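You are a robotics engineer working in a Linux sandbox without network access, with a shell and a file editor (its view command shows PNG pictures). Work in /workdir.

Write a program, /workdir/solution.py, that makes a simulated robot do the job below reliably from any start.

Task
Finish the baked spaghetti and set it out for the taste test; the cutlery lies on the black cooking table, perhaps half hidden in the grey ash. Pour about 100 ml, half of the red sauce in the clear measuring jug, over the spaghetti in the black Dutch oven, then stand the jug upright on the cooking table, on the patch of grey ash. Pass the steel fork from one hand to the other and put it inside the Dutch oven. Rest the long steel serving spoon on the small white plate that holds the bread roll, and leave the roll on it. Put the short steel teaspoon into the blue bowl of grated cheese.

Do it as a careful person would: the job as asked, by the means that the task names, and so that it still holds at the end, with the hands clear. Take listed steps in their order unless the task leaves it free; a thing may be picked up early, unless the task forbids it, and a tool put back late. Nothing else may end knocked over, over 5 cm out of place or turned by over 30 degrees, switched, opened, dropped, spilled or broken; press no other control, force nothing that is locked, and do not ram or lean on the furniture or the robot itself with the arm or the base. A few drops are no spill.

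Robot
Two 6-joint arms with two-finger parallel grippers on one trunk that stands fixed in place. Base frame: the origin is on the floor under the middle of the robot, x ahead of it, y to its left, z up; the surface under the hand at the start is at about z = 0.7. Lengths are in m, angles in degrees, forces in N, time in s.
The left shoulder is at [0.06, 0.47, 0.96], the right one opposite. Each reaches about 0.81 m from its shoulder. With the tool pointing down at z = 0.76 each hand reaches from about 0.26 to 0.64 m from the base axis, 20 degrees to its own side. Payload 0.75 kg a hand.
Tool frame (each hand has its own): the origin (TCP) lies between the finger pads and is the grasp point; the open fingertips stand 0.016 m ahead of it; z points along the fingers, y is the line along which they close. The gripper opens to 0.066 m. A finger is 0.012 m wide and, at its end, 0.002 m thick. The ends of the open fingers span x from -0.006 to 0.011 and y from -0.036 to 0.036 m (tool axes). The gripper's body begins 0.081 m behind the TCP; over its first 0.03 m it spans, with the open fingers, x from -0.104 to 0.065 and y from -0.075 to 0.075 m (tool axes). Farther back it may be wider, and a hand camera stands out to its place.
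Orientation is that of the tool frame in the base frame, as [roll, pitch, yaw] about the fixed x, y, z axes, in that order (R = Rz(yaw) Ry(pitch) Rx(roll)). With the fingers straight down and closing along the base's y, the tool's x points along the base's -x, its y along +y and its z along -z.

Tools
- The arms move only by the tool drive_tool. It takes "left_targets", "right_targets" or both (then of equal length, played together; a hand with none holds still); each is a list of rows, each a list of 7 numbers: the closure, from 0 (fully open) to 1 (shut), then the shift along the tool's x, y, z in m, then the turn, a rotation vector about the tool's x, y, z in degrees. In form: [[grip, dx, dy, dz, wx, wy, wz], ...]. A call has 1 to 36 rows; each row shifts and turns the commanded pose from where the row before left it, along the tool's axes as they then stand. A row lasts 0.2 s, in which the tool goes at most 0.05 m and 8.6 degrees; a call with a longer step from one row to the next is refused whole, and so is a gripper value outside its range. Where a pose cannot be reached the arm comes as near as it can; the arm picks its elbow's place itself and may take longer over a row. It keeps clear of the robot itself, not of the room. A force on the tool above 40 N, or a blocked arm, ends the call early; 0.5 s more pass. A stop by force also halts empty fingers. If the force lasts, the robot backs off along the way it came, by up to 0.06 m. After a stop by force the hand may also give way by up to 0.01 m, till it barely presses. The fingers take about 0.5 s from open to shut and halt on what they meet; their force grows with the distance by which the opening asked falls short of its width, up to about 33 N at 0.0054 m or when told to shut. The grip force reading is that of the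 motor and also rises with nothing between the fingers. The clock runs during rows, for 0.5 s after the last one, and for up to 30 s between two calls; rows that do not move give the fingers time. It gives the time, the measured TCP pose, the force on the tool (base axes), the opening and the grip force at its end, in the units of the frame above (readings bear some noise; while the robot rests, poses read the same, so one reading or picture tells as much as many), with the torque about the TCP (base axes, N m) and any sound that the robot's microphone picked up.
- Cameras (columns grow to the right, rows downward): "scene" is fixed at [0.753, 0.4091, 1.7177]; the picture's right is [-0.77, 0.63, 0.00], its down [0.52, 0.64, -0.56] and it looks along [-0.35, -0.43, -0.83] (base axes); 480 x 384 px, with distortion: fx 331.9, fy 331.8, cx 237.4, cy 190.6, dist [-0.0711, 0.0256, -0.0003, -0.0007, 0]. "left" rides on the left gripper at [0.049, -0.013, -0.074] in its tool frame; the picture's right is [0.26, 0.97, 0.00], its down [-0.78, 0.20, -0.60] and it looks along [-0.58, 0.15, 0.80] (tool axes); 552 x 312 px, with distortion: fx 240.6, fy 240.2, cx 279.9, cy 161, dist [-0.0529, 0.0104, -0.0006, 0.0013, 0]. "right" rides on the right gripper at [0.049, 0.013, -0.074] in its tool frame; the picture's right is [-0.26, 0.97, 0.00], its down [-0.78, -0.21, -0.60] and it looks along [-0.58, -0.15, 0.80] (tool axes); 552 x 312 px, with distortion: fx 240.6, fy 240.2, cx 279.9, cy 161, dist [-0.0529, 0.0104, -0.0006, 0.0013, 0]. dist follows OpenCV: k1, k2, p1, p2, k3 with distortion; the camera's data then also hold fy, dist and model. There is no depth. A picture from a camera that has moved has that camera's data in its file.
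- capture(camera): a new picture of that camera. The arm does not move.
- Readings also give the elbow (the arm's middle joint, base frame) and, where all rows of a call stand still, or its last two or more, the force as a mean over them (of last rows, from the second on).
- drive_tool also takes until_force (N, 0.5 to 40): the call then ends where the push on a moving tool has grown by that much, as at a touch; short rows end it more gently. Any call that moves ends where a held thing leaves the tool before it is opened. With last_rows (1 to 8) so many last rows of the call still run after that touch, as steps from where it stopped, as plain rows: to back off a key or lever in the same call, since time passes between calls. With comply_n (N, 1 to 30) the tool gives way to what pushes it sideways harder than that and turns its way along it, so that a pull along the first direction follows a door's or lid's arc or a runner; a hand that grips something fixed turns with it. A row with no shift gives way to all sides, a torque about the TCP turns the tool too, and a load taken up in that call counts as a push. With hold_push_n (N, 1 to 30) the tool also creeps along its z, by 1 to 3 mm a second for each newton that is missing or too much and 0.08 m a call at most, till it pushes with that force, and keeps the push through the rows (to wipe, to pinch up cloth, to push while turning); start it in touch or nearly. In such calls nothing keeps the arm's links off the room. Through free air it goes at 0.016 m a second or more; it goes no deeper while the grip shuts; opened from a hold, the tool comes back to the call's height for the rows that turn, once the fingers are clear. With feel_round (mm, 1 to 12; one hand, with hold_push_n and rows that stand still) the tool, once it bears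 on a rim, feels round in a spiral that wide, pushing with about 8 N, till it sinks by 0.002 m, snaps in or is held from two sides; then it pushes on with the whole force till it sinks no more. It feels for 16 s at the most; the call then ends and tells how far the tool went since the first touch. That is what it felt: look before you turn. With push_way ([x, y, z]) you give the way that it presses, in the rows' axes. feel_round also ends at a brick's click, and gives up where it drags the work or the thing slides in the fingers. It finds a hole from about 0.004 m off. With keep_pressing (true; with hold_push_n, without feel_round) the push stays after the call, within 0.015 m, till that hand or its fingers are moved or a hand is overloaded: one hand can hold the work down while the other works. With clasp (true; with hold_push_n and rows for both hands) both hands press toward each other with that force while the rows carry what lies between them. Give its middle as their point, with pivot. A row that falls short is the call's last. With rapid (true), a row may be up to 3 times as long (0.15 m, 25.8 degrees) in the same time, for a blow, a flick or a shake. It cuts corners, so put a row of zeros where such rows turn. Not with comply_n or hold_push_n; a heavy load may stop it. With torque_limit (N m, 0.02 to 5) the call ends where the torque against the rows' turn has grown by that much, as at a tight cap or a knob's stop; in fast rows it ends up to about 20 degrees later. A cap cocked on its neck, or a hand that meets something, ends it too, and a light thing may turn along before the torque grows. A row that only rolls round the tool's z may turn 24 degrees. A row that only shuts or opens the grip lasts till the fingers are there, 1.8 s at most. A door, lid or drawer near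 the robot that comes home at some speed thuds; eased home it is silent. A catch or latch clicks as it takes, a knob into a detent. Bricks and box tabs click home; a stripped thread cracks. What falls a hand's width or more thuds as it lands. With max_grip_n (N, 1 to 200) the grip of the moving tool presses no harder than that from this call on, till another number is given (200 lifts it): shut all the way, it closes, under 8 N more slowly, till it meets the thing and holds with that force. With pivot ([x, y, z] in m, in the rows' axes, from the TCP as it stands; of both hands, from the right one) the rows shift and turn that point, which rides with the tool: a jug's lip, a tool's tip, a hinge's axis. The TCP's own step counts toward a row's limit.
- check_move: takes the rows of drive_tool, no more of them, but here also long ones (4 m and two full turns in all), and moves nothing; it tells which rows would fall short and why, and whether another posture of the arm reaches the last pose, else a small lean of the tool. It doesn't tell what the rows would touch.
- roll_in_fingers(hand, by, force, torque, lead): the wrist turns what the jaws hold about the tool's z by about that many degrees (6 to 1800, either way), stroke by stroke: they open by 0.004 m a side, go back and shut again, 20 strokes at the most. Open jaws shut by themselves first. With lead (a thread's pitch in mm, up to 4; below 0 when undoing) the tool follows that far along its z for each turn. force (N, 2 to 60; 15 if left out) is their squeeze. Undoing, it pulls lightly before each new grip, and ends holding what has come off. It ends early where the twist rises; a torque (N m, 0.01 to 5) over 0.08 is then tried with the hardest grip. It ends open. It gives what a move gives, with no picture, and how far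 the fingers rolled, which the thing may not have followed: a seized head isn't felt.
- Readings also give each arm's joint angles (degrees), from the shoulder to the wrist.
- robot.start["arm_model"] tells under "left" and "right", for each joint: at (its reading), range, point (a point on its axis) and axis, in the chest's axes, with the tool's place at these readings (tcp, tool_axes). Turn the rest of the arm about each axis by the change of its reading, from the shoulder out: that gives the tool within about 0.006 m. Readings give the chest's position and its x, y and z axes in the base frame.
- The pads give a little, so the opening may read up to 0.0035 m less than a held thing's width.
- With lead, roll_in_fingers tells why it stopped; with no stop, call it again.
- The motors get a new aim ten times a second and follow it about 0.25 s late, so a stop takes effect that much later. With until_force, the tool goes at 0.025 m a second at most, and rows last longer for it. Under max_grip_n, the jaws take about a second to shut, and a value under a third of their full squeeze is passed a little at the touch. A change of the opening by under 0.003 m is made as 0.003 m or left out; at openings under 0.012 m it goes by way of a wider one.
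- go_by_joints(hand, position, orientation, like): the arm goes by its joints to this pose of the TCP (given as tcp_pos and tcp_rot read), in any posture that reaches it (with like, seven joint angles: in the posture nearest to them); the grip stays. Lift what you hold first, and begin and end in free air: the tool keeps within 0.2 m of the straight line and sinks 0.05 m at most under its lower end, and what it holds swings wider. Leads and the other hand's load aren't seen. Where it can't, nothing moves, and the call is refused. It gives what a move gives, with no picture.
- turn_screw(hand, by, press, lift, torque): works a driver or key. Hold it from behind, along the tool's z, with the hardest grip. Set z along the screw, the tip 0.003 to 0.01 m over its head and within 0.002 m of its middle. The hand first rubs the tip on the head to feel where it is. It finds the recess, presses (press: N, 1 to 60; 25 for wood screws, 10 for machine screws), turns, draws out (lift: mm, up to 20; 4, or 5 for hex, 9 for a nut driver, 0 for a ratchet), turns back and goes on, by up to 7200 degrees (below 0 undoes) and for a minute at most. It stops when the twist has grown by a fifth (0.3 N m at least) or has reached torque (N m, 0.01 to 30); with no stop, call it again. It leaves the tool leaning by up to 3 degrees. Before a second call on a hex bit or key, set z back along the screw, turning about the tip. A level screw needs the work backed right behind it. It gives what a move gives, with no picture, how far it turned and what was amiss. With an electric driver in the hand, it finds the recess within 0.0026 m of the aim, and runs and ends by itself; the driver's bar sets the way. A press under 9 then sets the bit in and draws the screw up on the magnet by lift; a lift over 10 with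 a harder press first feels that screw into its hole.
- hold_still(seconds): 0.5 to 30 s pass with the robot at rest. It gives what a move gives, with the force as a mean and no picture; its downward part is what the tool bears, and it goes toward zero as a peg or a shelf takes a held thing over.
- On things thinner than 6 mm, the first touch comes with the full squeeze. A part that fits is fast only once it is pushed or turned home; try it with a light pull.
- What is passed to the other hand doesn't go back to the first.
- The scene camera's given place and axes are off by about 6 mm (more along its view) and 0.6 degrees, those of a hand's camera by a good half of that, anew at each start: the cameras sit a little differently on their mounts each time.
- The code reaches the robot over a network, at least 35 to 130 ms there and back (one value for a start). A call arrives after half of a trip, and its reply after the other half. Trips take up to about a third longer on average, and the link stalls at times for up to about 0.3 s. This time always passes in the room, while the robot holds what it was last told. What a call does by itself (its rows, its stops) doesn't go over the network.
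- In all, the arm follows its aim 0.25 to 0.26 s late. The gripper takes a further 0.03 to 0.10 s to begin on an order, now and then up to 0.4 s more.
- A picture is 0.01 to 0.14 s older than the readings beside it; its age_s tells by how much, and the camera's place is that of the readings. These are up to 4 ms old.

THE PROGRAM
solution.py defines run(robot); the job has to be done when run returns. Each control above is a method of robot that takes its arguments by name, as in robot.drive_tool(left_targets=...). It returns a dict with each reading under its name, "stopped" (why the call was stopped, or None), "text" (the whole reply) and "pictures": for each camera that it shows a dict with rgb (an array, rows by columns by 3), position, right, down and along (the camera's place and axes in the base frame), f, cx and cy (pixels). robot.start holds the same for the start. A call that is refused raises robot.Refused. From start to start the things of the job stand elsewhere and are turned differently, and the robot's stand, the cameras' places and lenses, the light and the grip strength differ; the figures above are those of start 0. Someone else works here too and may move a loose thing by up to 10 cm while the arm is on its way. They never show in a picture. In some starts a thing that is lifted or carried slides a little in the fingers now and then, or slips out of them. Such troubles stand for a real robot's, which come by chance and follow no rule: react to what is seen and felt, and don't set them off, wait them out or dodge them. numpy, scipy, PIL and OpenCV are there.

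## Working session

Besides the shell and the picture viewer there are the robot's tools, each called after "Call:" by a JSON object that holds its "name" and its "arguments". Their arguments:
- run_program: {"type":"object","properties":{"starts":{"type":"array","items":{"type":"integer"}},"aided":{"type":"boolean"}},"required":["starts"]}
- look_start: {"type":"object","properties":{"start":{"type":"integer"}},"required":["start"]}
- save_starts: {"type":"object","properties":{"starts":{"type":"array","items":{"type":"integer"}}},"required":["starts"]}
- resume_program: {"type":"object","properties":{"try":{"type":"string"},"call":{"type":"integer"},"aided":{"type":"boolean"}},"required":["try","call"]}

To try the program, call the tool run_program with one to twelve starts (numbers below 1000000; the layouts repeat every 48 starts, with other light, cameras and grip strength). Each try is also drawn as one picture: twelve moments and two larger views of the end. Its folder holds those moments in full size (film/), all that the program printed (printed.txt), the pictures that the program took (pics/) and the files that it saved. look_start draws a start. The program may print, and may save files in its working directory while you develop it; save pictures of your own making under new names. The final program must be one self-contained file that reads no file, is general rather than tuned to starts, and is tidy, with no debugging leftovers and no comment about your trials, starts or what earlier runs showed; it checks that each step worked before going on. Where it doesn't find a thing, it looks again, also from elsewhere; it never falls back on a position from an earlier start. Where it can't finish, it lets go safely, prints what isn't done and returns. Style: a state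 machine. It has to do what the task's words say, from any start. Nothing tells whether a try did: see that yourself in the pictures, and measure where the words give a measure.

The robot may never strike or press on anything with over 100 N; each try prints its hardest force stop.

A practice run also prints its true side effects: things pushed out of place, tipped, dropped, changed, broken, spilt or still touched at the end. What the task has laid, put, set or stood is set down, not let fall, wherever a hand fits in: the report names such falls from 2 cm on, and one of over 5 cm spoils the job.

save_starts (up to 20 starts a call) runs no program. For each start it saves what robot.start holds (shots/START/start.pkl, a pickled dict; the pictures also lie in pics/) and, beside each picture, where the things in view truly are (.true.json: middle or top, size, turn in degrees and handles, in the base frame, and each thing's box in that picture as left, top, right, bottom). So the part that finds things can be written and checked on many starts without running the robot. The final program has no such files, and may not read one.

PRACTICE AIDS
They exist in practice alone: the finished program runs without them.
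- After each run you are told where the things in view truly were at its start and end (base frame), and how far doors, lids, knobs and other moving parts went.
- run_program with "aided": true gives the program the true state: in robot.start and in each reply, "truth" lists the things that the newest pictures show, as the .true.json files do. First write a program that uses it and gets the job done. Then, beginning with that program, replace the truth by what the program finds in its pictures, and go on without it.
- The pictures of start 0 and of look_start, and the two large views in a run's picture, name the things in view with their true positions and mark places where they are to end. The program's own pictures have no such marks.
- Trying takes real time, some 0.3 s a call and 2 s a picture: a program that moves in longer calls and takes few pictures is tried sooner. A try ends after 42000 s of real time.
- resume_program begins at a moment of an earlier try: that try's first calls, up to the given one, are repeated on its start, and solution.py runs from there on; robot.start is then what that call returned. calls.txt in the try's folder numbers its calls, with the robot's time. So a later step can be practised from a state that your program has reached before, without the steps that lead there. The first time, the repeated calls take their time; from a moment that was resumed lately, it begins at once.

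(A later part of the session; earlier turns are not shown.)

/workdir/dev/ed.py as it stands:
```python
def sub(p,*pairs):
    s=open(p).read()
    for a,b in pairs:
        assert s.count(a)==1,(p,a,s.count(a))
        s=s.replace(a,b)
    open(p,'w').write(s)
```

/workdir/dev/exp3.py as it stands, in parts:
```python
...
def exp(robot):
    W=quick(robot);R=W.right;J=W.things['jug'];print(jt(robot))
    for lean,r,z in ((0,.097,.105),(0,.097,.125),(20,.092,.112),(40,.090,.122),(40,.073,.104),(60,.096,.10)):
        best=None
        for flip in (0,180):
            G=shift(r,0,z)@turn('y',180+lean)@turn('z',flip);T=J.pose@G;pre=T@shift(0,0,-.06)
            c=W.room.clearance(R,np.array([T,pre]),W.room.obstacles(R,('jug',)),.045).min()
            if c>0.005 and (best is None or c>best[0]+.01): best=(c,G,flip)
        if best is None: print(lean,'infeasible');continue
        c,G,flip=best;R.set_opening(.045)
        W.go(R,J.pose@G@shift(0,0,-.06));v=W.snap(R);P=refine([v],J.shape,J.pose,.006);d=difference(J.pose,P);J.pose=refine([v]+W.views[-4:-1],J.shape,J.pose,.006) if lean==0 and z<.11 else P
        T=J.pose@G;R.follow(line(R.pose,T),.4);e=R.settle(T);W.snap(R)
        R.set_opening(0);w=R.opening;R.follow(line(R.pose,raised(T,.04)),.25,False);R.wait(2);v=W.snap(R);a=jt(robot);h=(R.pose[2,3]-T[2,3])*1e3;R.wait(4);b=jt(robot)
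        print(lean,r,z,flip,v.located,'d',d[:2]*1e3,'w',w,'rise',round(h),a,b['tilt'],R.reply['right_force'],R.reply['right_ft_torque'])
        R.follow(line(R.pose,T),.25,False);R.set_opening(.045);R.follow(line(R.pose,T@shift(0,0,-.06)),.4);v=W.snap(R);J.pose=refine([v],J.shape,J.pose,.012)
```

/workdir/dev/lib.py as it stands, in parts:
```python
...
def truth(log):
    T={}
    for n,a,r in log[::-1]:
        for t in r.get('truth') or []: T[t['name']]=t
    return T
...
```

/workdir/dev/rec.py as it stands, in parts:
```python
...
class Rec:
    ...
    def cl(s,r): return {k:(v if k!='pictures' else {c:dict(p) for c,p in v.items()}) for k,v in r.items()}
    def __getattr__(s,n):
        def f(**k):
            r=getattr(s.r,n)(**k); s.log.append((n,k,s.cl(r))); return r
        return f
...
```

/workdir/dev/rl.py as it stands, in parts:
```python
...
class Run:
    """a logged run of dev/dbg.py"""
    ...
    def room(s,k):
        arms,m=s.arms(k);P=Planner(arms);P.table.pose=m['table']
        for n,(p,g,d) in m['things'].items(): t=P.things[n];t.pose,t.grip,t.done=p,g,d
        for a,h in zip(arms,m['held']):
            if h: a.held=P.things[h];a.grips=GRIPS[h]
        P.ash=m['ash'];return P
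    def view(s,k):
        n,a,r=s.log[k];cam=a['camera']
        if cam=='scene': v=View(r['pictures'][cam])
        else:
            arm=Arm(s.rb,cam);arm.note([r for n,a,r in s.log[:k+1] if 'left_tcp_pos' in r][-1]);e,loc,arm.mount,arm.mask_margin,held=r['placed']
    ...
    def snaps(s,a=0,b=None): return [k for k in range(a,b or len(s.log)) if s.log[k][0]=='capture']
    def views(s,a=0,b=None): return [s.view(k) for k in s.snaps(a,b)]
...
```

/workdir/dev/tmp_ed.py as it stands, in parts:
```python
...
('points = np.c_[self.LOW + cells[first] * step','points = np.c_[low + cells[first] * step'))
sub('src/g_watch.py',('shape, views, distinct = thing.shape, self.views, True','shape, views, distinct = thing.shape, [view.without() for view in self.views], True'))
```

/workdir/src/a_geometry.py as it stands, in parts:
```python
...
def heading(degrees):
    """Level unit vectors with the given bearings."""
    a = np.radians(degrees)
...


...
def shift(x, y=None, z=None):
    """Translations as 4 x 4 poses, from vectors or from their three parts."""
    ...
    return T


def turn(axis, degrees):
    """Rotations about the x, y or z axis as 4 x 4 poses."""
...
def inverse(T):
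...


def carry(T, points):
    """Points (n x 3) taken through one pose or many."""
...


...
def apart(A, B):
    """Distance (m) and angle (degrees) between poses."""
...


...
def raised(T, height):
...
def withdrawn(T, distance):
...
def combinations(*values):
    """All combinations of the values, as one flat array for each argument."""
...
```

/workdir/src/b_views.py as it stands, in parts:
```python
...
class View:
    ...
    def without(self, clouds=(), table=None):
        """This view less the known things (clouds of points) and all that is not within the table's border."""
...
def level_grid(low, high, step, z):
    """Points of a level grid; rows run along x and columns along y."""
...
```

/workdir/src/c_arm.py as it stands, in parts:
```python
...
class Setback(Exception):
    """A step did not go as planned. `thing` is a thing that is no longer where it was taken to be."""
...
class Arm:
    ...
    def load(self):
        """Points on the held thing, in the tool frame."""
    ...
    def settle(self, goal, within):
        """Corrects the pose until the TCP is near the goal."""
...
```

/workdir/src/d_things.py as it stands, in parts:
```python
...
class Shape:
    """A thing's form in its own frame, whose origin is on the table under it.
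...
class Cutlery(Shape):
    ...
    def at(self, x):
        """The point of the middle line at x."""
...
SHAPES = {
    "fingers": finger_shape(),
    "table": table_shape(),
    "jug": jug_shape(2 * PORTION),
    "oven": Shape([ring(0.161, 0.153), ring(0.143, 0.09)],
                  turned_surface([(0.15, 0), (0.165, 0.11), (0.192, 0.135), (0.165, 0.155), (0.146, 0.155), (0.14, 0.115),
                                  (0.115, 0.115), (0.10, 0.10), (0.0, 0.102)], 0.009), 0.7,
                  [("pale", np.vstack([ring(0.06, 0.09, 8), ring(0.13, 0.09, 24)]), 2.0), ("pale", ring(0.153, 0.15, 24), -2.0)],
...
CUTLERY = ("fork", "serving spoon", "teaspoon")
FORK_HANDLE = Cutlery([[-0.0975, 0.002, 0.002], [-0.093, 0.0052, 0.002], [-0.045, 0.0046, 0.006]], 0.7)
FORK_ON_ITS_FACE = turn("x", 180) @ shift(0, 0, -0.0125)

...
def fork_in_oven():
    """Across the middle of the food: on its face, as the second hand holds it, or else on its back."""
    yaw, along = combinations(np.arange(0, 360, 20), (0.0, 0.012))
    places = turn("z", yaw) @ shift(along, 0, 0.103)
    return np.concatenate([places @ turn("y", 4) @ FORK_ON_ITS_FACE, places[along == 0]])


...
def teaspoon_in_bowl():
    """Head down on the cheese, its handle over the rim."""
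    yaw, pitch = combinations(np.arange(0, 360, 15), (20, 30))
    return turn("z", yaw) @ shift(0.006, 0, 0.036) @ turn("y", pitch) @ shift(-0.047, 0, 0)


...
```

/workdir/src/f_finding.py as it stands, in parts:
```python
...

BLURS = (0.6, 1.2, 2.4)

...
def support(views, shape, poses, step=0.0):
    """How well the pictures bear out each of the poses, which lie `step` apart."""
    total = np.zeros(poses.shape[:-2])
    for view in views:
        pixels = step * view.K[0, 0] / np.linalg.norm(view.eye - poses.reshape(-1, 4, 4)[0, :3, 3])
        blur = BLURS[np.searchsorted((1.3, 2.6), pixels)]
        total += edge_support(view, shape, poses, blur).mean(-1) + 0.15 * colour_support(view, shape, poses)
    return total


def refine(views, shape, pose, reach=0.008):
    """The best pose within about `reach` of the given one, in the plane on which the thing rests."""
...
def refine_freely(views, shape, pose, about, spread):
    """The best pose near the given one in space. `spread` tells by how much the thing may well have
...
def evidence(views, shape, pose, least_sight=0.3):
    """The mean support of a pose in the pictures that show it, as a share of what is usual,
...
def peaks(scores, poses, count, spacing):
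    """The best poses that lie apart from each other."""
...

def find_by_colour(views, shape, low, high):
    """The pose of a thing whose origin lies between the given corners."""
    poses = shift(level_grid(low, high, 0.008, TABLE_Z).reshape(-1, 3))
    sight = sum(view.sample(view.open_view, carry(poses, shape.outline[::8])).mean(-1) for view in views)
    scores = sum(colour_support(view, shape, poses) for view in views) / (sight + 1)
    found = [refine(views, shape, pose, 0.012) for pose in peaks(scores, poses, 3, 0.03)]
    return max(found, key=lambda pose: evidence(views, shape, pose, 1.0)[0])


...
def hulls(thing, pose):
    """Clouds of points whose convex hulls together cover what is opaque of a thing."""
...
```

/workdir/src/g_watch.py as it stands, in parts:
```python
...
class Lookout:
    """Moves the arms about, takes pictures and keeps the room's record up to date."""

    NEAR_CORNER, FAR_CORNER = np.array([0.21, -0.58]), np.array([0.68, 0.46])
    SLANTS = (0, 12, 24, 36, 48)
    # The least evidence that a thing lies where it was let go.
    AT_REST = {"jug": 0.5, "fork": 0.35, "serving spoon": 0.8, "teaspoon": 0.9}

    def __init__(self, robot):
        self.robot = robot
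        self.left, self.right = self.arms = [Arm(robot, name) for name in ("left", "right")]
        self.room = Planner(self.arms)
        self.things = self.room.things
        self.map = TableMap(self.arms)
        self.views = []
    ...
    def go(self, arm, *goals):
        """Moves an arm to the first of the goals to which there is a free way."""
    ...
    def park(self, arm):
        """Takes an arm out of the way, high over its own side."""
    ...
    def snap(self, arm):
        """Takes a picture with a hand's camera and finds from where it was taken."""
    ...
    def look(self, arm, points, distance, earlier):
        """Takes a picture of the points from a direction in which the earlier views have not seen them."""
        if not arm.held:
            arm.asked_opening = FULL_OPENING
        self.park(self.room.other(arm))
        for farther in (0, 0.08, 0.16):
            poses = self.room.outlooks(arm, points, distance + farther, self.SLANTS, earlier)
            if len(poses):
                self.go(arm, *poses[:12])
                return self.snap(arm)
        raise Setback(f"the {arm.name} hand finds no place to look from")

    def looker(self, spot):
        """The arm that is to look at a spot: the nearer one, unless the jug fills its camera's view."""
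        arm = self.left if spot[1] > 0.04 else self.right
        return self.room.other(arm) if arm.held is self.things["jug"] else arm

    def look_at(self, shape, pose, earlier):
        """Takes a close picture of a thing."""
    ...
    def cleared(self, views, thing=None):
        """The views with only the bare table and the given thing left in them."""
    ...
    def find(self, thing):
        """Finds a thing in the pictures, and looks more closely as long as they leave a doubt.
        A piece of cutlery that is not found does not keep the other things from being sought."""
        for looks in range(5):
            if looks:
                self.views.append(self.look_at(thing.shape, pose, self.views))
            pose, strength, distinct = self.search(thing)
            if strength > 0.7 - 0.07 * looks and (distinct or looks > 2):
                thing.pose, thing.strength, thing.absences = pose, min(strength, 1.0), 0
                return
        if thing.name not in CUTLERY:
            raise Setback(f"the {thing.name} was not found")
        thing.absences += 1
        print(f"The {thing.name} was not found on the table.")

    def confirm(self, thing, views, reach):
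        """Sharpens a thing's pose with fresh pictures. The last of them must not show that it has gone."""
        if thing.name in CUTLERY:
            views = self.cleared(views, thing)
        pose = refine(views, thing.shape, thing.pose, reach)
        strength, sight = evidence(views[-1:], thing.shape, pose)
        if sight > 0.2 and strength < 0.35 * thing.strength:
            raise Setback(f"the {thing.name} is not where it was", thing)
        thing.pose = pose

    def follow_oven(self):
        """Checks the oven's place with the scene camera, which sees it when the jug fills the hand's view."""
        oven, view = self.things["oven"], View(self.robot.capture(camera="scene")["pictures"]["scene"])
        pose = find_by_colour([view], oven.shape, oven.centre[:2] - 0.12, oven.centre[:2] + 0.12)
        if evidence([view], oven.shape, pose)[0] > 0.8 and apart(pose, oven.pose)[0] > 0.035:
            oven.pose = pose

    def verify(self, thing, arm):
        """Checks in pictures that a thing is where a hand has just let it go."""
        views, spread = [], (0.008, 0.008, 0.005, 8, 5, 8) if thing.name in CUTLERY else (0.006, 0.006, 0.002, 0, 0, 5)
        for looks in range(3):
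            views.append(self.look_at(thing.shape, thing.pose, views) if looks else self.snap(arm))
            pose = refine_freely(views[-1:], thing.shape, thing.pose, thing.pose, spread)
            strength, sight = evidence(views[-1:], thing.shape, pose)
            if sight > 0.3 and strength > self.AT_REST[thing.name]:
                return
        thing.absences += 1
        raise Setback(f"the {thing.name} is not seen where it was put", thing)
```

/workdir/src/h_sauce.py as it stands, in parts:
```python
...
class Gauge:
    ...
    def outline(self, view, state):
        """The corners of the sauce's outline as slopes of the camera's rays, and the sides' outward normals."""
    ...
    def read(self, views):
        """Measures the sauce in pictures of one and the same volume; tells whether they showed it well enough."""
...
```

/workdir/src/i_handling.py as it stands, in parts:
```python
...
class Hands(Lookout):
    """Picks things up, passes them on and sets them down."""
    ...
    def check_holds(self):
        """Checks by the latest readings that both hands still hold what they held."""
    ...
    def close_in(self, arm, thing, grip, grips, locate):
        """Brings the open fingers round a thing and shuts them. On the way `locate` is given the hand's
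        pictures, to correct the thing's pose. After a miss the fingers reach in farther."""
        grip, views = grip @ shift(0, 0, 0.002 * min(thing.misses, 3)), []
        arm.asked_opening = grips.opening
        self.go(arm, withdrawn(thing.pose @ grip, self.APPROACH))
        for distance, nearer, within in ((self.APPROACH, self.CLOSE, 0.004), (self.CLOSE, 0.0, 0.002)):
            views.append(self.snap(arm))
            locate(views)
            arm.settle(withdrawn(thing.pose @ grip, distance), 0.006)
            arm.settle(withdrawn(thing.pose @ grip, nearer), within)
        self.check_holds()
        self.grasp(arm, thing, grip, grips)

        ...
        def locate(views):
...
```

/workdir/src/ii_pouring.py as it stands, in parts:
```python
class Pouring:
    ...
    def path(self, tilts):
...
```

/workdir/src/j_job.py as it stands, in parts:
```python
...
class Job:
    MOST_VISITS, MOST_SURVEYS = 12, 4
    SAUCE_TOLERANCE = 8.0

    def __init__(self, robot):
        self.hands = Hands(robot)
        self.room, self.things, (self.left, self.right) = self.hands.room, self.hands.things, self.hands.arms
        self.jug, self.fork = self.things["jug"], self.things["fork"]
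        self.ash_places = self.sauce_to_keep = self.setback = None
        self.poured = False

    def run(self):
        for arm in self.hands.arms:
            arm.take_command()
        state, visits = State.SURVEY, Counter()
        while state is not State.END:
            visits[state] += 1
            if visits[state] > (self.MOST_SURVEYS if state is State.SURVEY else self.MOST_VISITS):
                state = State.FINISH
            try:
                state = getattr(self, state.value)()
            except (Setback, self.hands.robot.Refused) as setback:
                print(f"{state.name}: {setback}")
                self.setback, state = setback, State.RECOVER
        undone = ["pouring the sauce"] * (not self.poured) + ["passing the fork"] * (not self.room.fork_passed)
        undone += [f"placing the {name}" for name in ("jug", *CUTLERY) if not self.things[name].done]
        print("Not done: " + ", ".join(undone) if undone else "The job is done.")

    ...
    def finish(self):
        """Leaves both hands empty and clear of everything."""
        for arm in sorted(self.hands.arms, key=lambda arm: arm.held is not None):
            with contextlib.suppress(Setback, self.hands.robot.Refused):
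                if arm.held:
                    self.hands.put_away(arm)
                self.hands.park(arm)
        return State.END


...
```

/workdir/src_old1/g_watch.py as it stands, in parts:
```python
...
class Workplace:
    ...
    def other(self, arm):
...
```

```bash
cd /workdir && cp -r src src_old5 && export OMP_NUM_THREADS=1 OPENBLAS_NUM_THREADS=1 && cat > /tmp/e1.py <<'EOF'
import sys; sys.path.insert(0,'dev')
from ed import sub
sub('src/d_things.py',
 ("(0.115, 0.115), (0.10, 0.10), (0.0, 0.102)]","(0.115, 0.115), (0.10, 0.096), (0.0, 0.097)]"),
 ("shift(along, 0, 0.103)","shift(along, 0, 0.098)"),
 ("combinations(np.arange(0, 360, 15), (20, 30))\n    return turn(\"z\", yaw) @ shift(0.006, 0, 0.036)","combinations(np.arange(0, 360, 15), (24, 30))\n    return turn(\"z\", yaw) @ shift(0.006, 0, 0.031)"),
 ("FORK_ON_ITS_FACE = ","""FORK_TINES = Shape([[[0.05, side * y, 0.006], [0.066, side * y, 0.008], [0.08, side * y, 0.012]]
                    for y in (0.0015, 0.005, 0.008, 0.012) for side in (-1, 1)], SHAPES["fork"].surface, 1.0, step=0.003)
FORK_ON_ITS_FACE = """))
sub('src/f_finding.py',
 ("BLURS = (0.6, 1.2, 2.4)","BLURS = (0.6, 1.2, 2.4, 4.8)"),
 ("(1.3, 2.6), pixels","(1.3, 2.6, 5.2), pixels"),
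 ("def find_by_colour(","""def rival(view, shape, pose):
    \"\"\"The best of the poses to which a thing may have been pushed from the given one.\"\"\"
    step = 0.005
    offsets = level_grid((-0.11, -0.11), (0.111, 0.111), step, 0.0).reshape(-1, 3)
    poses = shift(offsets[np.linalg.norm(offsets, axis=1) > 0.012]) @ pose
    scores = np.concatenate([support([view], shape, part, step) for part in np.array_split(poses, 8)])
    found = np.array([refine([view], shape, peak, step) for peak in peaks(scores, poses, 4, 0.015)])
    return found[support([view], shape, found).argmax()]


def find_by_colour("""))
EOF
python3 /tmp/e1.py && cat > dev/t51.py <<'EOF'
from rl import *
rng=np.random.default_rng(0);res={};T=[]
for run in sys.argv[1:]:
    R=Run(run);H=Hands(R.rb);cur=None
    for i,(k,t) in enumerate(R.marks):
        if t in('>take','>put'): cur=t;n=0
        if t!='>confirm': continue
        a,b=R.log[k][2],R.log[k+1][2];n+=1
        name=[q for q in a['things'] if a['things'][q][0] is not None and not np.array_equal(a['things'][q][0],b['things'][q][0])]
        if not name: continue
        name=name[0];H.room=R.room(k);H.things=H.room.things;th=H.things[name];v=R.view(R.snaps(0,k)[-1]);true=b['things'][name][0];sh=th.shape
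        if v.held: v=v.without(hulls(H.things[v.held[0]],v.true_tool@inverse(v.held[1])))
        v=H.cleared([v],th)[0] if name in CUTLERY else v;r=res.setdefault((name,n),[[],[]])
        def test(p):
            q=refine([v],sh,p,.01/n);e,sg=evidence([v],sh,q);t0=time.time();w=rival(v,sh,q);T.append(time.time()-t0);e2,sg2=evidence([v],sh,w)
            s1,s2=support([v],sh,np.array([q,w]))
            return apart(q,true)[0],e/a['strength'][name],sg,e2/a['strength'][name],sg2,s2/max(s1,1e-3),apart(q,w)[0],apart(w,true)[0]
        r[0].append(test(true))
        for _ in range(6):
            r[1].append(test(shift(rng.uniform(.02,.09)*heading(rng.uniform(0,360)))@true@turn('z',rng.normal(0,1)*(sh.lever>0))))
pickle.dump(res,open('dev/t51.pkl','wb'));print(np.mean(T))
for k,(a,b) in sorted(res.items()):
    a,b=np.array(a),np.array(b);b=b[b[:,0]>.008]
    print(k,'true',' '.join(f'{x[1]:.1f}/{x[2]:.1f}r{x[5]:.1f}@{x[6]*1e3:.0f}' for x in a))
    print('    null',len(b),'ratio<1.15:',' '.join(f'{x[1]:.2f}/{x[2]:.1f}r{x[5]:.1f}({x[0]*1e3:.0f})' for x in b if x[5]<1.15 or x[6]<.008))
EOF
cd dev && python3 t51.py 021_start18 021_start2 021_start4 021_start6 021_start26
```

```text
Traceback (most recent call last):
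  File "/workdir/dev/t51.py", line 21, in <module>
    pickle.dump(res,open('dev/t51.pkl','wb'));print(np.mean(T))
                    ~~~~^^^^^^^^^^^^^^^^^^^^
FileNotFoundError: [Errno 2] No such file or directory: 'dev/t51.pkl'
```

```bash
cd /workdir && export OMP_NUM_THREADS=1 OPENBLAS_NUM_THREADS=1 && python3 dev/t51.py 021_start18 021_start2 021_start4 021_start6 021_start26
```

```text
0.061035605010839045
('bowl', 1) true 1.2/0.7r0.6@5 1.0/0.4r0.6@6
    null 11 ratio<1.15: 
('fork', 1) true 1.6/0.7r0.9@7 1.9/0.5r0.8@10 2.0/0.6r0.9@7 1.9/0.5r0.9@7 1.4/0.7r0.9@7
    null 28 ratio<1.15: 
('fork', 2) true 1.6/0.8r0.8@7 1.6/0.5r0.8@8 1.6/0.6r0.8@7 1.6/0.5r0.9@6 1.5/0.8r0.9@7
    null 30 ratio<1.15: 
('jug', 1) true 0.7/0.9r0.7@12 1.4/0.4r0.9@2 0.9/0.8r0.5@69 1.7/0.4r0.8@7 0.7/0.9r0.7@14 1.8/0.4r0.7@6 0.8/0.9r0.7@58 1.4/0.4r0.7@12 0.8/0.9r0.6@14 1.1/0.6r0.8@12
    null 53 ratio<1.15: 
('jug', 2) true 0.4/0.7r1.0@19 1.4/0.3r0.9@7 0.5/0.7r0.6@28 1.4/0.3r0.9@22 0.7/0.7r0.9@11 1.8/0.3r0.6@10 0.7/0.7r0.6@7 1.1/0.4r0.8@41 0.8/0.7r0.8@2 0.9/0.5r1.2@45
    null 60 ratio<1.15: 
('oven', 1) true 1.1/0.2r1.1@32 0.9/0.2r1.1@28 1.2/0.2r1.0@33 1.3/0.2r1.0@36 1.4/0.2r1.0@32
    null 30 ratio<1.15: 0.94/0.2r0.9(28) 0.79/0.2r1.1(27) 1.26/0.2r1.1(38)
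('plate', 1) true 1.2/0.5r1.0@2 0.8/0.4r0.7@7 0.9/0.7r0.9@2 0.9/0.4r0.6@12 1.2/0.6r0.9@2
    null 27 ratio<1.15: 
('serving spoon', 1) true 1.1/0.5r0.8@6 1.0/0.5r0.8@100 1.6/0.6r1.0@6 1.0/0.6r0.9@8 1.4/0.6r1.0@6 1.4/0.7r0.9@7
    null 33 ratio<1.15: 1.51/0.6r1.1(15)
('serving spoon', 2) true 1.1/0.4r0.8@7 0.8/0.5r0.8@109 1.7/0.5r1.0@8 1.0/0.6r0.8@9 1.6/0.5r1.0@7 1.5/0.6r0.9@8
    null 36 ratio<1.15: 1.57/0.5r1.0(16) 1.37/0.6r1.1(12)
('teaspoon', 1) true 1.5/0.7r0.9@11 2.0/0.8r0.8@8 2.1/0.7r0.9@6 1.7/0.8r1.0@7 2.5/0.6r0.9@5 1.4/0.8r0.9@18 1.1/0.8r0.6@49 2.1/0.7r0.9@7 1.4/0.8r0.9@9 1.7/0.9r0.7@8
    null 55 ratio<1.15: 1.08/0.9r1.1(17) 1.11/0.5r1.1(44)
('teaspoon', 2) true 1.5/0.7r0.8@11 1.9/0.8r0.8@9 1.8/0.8r0.8@21 1.5/0.7r0.8@7 2.4/0.7r0.8@5 1.4/0.8r0.9@16 0.8/0.8r0.7@25 2.1/0.7r0.9@10 1.4/0.7r0.7@8 1.5/0.9r0.8@6
    null 60 ratio<1.15: 
```

```bash
cd /workdir && python3 - <<'EOF'
import pickle,numpy as np
np.set_printoptions(precision=2,suppress=True,linewidth=200)
res=pickle.load(open('dev/t51.pkl','rb'))
for k,(a,b) in sorted(res.items()):
    a,b=np.array(a),np.array(b);b=b[b[:,0]>.008]
    print(k,'true max',a[:,5].max().round(2),'far',a[a[:,6]>.012,5].max(initial=0).round(2),'null ratio pct',np.percentile(b[:,5],[0,5,10,25,50]),'found',(b[:,7]<.006).mean().round(2))
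EOF
```

```text
('bowl', 1) true max 0.63 far 0.0 null ratio pct [ 2.33  3.57  4.81  5.81 33.49] found 1.0
('fork', 1) true max 0.88 far 0.0 null ratio pct [1.34 1.37 1.47 1.71 2.37] found 0.82
('fork', 2) true max 0.92 far 0.0 null ratio pct [1.42 1.87 2.33 2.93 5.98] found 1.0
('jug', 1) true max 0.86 far 0.67 null ratio pct [1.45 1.69 1.75 2.09 6.82] found 1.0
('jug', 2) true max 1.18 far 1.18 null ratio pct [ 1.55  2.98  3.08  4.63 12.59] found 0.88
('oven', 1) true max 1.09 far 1.09 null ratio pct [0.94 1.13 1.19 1.36 1.66] found 0.4
('plate', 1) true max 0.96 far 0.56 null ratio pct [1.88 1.9  1.97 2.91 5.32] found 1.0
('serving spoon', 1) true max 0.96 far 0.79 null ratio pct [1.13 1.28 1.39 1.8  2.9 ] found 0.82
('serving spoon', 2) true max 1.04 far 0.8 null ratio pct [1.   1.37 1.92 4.16 7.93] found 0.72
('teaspoon', 1) true max 0.95 far 0.91 null ratio pct [1.09 1.27 1.4  2.18 4.56] found 0.84
('teaspoon', 2) true max 0.89 far 0.85 null ratio pct [1.51 1.81 2.33 4.93 7.69] found 0.97
```

```bash
cd /workdir && export OMP_NUM_THREADS=1 OPENBLAS_NUM_THREADS=1 && python3 dev/t46.py 021_start18 021_start2 021_start4 021_start6 021_start26 | grep -v "jug\|ser"; cat dev/t48.py; cat > dev/t52.py <<'EOF'
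from rl import *
for run in sys.argv[1:]:
    R=Run(run)
    for i,(k,t) in enumerate(R.marks):
        if t=='>let_go':
            m=R.log[k][2];j=[h is not None for h in m['held']].index(True);name=m['held'][j]
            if name!='fork' or j==0: continue
            pose,grip,_=m['things'][name];now=m['pose'][j]@inverse(grip);ta=R.view(R.snaps(k)[0]).truth.get('fork')
            print(run,'believed z of tip,neck,end',np.round(carry(now,SHAPES['fork'].at(np.array([.0975,.05,.014,-.0975])))[:,2]*1e3),'after',ta,[np.round(R.log[q][2]['right_force']) for q in (k-2,k-1)])
EOF
python3 dev/t52.py 021_start18 021_start2 021_start26
```

```text
start18 tea inhand err [ 1.  1. -0.] dz -0.0 tilt 1 0 miss [ 0. -1.  1.] after [ 1. -0. -1.]
start18 for inhand err [ 2. -1. -2.] dz 2.0 tilt 172 176 miss [-1.  2.  0.] after [ 2.  0. -7.]
start18 tea inhand err [ 1. -1.  2.] dz 1.0 tilt 30 30 miss [0. 0. 1.] after [  0.  -0. -18.]
start2 tea inhand err [-6. 11.  0.] dz 0.0 tilt 3 0 miss [ 1. -0.  0.] after [ 1.  0. -1.]
start2 for inhand err [-5. -5.  2.] dz -1.0 tilt 175 176 miss [ 0. -0.  1.] after [-1.  0. -5.]
start2 tea inhand err [-6. -9. -0.] dz 3.0 tilt 30 30 miss [ 1.  0. -0.] after [  1.   1. -19.]
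start4 for inhand err [  5.   0. -11.] dz 10.0 tilt 176 176 miss [-1.  1. -1.] after [ -5.   2. -19.]
start4 tea inhand err [-2. -2. -1.] dz -0.0 tilt 31 30 miss [-1.  1. -0.] after [  0.  -0. -15.]
start6 tea inhand err [-2.  1.  0.] dz 0.0 tilt 15 0 miss [ 0. -1.  1.] after [ 1.  1. -1.]
start6 for inhand err [-3.  2.  3.] dz -3.0 tilt 175 176 miss [ 1. -0. -0.] after [-1.  2. -4.]
start6 tea inhand err [-1. -2.  3.] dz 3.0 tilt 31 30 miss [ 0. -1.  0.] after [  0.  -1. -18.]
start26 tea inhand err [-2.  2. -1.] dz -1.0 tilt 3 0 miss [ 1. -2.  0.] after [ 1. -0.  0.]
start26 for inhand err [-13.   5. -12.] dz 13.0 tilt 176 176 miss [-1.  1. -0.] after [  3.  -4. -23.]
   [45. 28. 71.] None
   [ 28. -33.  70.] None
   [-15.  45.  70.] None
start26 tea inhand err [ 5. -4.  4.] dz 1.0 tilt 31 30 miss [-0. -0. -2.] after [  0.  -2. -16.]
from rl import *
def tines(ys): 
    c=[[[0.05,y,0.006],[0.066,y,0.008],[0.08,y,0.012]] for y in ys];return Shape(c,np.reshape(c,(-1,3)),1.0,step=.003)
S=[tines((-.012,-.0065,0,.0065,.012)),tines((-.012,-.008,-.005,-.0015,.0015,.005,.008,.012))]
for run in ['021_start18','021_start2','021_start4','021_start6','021_start26','019_start0','019_start23','019_start36','019_start12','019_start3']:
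    R=Run(run);k=[k for k,t in R.marks if t=='>let_go' and R.log[k][2]['held'][1]=='fork'][0];pose=R.log[k][2]['things']['fork'][0];s=run
    pose=raised(pose,-.003)@turn('y',4)
    for q in R.snaps(k)[:2]:
        v=R.view(q)
        if v.name!='right' or in_sight(v,S[0],pose)<.3: continue
        s+=' |'
        for sh in S:
            def ev(p):
                p=refine_freely([v],sh,p,p@shift(.065,0,.008),(0.008,0.008,0.007,8,5,8));return evidence([v],sh,p)[0]
            s+=f' {ev(pose):.2f} n{max(ev(pose@turn("z",y)) for y in (-70,-45,45,70,180)):.2f}'
    print(s)
021_start18 believed z of tip,neck,end [790. 806. 803. 821.] after {'name': 'fork', 'centre': [0.4, -0.28, 0.8], 'size': [0.195, 0.025, 0.022], 'yaw': -178.0, 'tilt': 179, 'foot_top_z': [0.787, 0.812], 'handles': [[0.428, -0.279, 0.804]]} [array([6., 0., 7.]), array([5., 1., 7.])]
021_start2 believed z of tip,neck,end [790. 806. 803. 821.] after {'name': 'fork', 'centre': [0.383, -0.341, 0.799], 'size': [0.195, 0.025, 0.022], 'yaw': 179.0, 'tilt': 178, 'foot_top_z': [0.785, 0.813], 'handles': [[0.41, -0.341, 0.802]]} [array([3., 3., 6.]), array([1., 1., 5.])]
021_start26 believed z of tip,neck,end [790. 806. 802. 819.] after {'name': 'fork', 'centre': [0.497, -0.361, 0.794], 'size': [0.195, 0.025, 0.022], 'yaw': 174.0, 'tilt': 160, 'foot_top_z': [0.775, 0.813], 'handles': [[0.524, -0.362, 0.797]]} [array([ 3., -1.,  6.]), array([-0.,  1.,  5.])]
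```

```bash
cd /workdir && cat > /tmp/e2.py <<'EOF'
import sys; sys.path.insert(0,'dev')
from ed import sub
sub('src/g_watch.py',
 ('"fork": 0.35,','"fork": 0.5,'),
 ("strength > 0.7 - 0.07 * looks","strength > 0.7 - 0.04 * looks"),
 ("""        strength, sight = evidence(views[-1:], thing.shape, pose)
        if sight > 0.2 and strength < 0.35 * thing.strength:
""","""        strength, sight = evidence(views[-1:], thing.shape, pose)
        here, there = support(views[-1:], thing.shape, np.array([pose, rival(views[-1], thing.shape, pose)]))
        if sight > 0.25 and (strength < 0.25 * thing.strength or there > 1.3 * here):
"""),
 ("""        \"\"\"Checks the oven's place with the scene camera, which sees it when the jug fills the hand's view.\"\"\"
""","""        \"\"\"Checks the oven's place with the scene camera; a hand that is over it sees too little of it.\"\"\"
"""),
 ("""        views, spread = [], (0.008, 0.008, 0.005, 8, 5, 8) if thing.name in CUTLERY else (0.006, 0.006, 0.002, 0, 0, 5)
        for looks in range(3):
            views.append(self.look_at(thing.shape, thing.pose, views) if looks else self.snap(arm))
            pose = refine_freely(views[-1:], thing.shape, thing.pose, thing.pose, spread)
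            strength, sight = evidence(views[-1:], thing.shape, pose)
""","""        views, spread = [], (0.008, 0.008, 0.007, 8, 5, 8) if thing.name in CUTLERY else (0.006, 0.006, 0.002, 0, 0, 5)
        shape = FORK_TINES if thing.name == "fork" else thing.shape
        for looks in range(3):
            views.append(self.look_at(shape, thing.pose, views) if looks else self.snap(arm))
            pose = refine_freely(views[-1:], shape, thing.pose, thing.pose @ shift(shape.outline.mean(0)), spread)
            strength, sight = evidence(views[-1:], shape, pose)
"""))
sub('src/i_handling.py',
 ("""        for distance, nearer, within in ((self.APPROACH, self.CLOSE, 0.004), (self.CLOSE, 0.0, 0.002)):
            views.append(self.snap(arm))
            locate(views)
            arm.settle(withdrawn(thing.pose @ grip, distance), 0.006)
            arm.settle(withdrawn(thing.pose @ grip, nearer), within)
        self.check_holds()
""","""        for distance, within in ((self.APPROACH, 0.006), (self.CLOSE, 0.004), (0.0, 0.0025)):
            if views:
                arm.settle(withdrawn(thing.pose @ grip, distance), within)
            for _ in range(4):
                before = thing.pose @ grip
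                views.append(self.snap(arm))
                locate(views)
                arm.settle(withdrawn(thing.pose @ grip, distance), within)
                if apart(before, thing.pose @ grip)[0] < 0.004:
                    break
                del views[:-1]
        self.check_holds()
"""),
 ("""        self.park(self.room.other(arm))
        self.go(arm, raised(goal @ thing.grip, self.APPROACH))
        view = self.snap(arm)
        if holder:
            rest = inverse(holder.pose) @ goal
            self.confirm(holder, [view], 0.008)
            goal = holder.pose @ rest
""","""        self.park(self.room.other(arm))
        self.go(arm, raised(goal @ thing.grip, self.APPROACH))
        view = self.snap(arm)
        if holder:
            rest = inverse(holder.pose) @ goal
            if holder.name == "oven":
                self.follow_oven()
            else:
                self.confirm(holder, [view], 0.008)
            goal = holder.pose @ rest
            arm.settle(raised(goal @ thing.grip, self.APPROACH), 0.02)
"""))
sub('src/j_job.py',
 ("""    SAUCE_TOLERANCE = 8.0
""","""    SAUCE_TOLERANCE = 8.0
    # Besides setbacks, pictures that show too little make the fits fail.
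    TROUBLES = (Setback, ValueError, IndexError, cv2.error)
"""),
 ("except (Setback, self.hands.robot.Refused) as setback:","except (*self.TROUBLES, self.hands.robot.Refused) as setback:"),
 ("contextlib.suppress(Setback, self.hands.robot.Refused):\n                if arm.held:","contextlib.suppress(*self.TROUBLES, self.hands.robot.Refused):\n                if arm.held:"))
EOF
python3 /tmp/e2.py && grep -n "follow_oven" src/*.py
```

```text
src/g_watch.py:165:    def follow_oven(self):
src/i_handling.py:67:                self.follow_oven()
src/j_job.py:109:        self.hands.follow_oven()
```

```bash
cd /workdir && cat > /tmp/e3.py <<'EOF'
import sys; sys.path.insert(0,'dev')
from ed import sub
sub('src/g_watch.py',
 ("""            oven.pose = pose

""","""            oven.pose = pose
            raise Setback("the oven has been moved")

"""))
sub('src/i_handling.py',
 ("""            rest = inverse(holder.pose) @ goal
            if holder.name == "oven":
                self.follow_oven()
            else:
                self.confirm(holder, [view], 0.008)
            goal = holder.pose @ rest
            arm.settle(raised(goal @ thing.grip, self.APPROACH), 0.02)
""","""            if holder.name == "oven":
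                self.follow_oven()
            rest = inverse(holder.pose) @ goal
            self.confirm(holder, [view], 0.008)
            goal = holder.pose @ rest
"""))
s=open('dev/rec.py').read()
s=s.replace("r=getattr(s.r,n)(**k); s.log.append((n,k,s.cl(r))); return r","r=getattr(s.r,n)(**k); s.log.append((n,k,dict(s.cl(r),wall=time.time()))); return r")
open('dev/rec.py','w').write(s)
EOF
python3 /tmp/e3.py && sed -i 's/  def cl(s,r): return {k:(v if k!=.pictures. else {c:dict(p) for c,p in v.items()}) for k,v in r.items()}/&/' dev/rec.py && cat dev/rec.py && ls runs/021_start18 runs/021_start18/pics | head -20; ls -la runs/021_start18/log.pkl
```

```text
import pickle,time
class Rec:
    def __init__(s,robot):
        s.r=robot;s.start=robot.start;s.Refused=robot.Refused;s.log=[('start',{},s.cl(robot.start))]
    def cl(s,r): return {k:(v if k!='pictures' else {c:dict(p) for c,p in v.items()}) for k,v in r.items()}
    def __getattr__(s,n):
        def f(**k):
            r=getattr(s.r,n)(**k); s.log.append((n,k,dict(s.cl(r),wall=time.time()))); return r
        return f
    def save(s): pickle.dump(s.log,open('log.pkl','wb'))
np.set_printoptions(precision=1,suppress=True,linewidth=220)
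runs/021_start18:
calls.txt
film
film.png
log.pkl
pics
printed.txt
solution.py

runs/021_start18/pics:
000_left.json
000_left.png
000_right.json
000_right.png
000_scene.json
000_scene.png
006_left.json
006_left.png
008_left.json
008_left.png
-rw-r--r-- 1 agent agent 27110602 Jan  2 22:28 runs/021_start18/log.pkl
```

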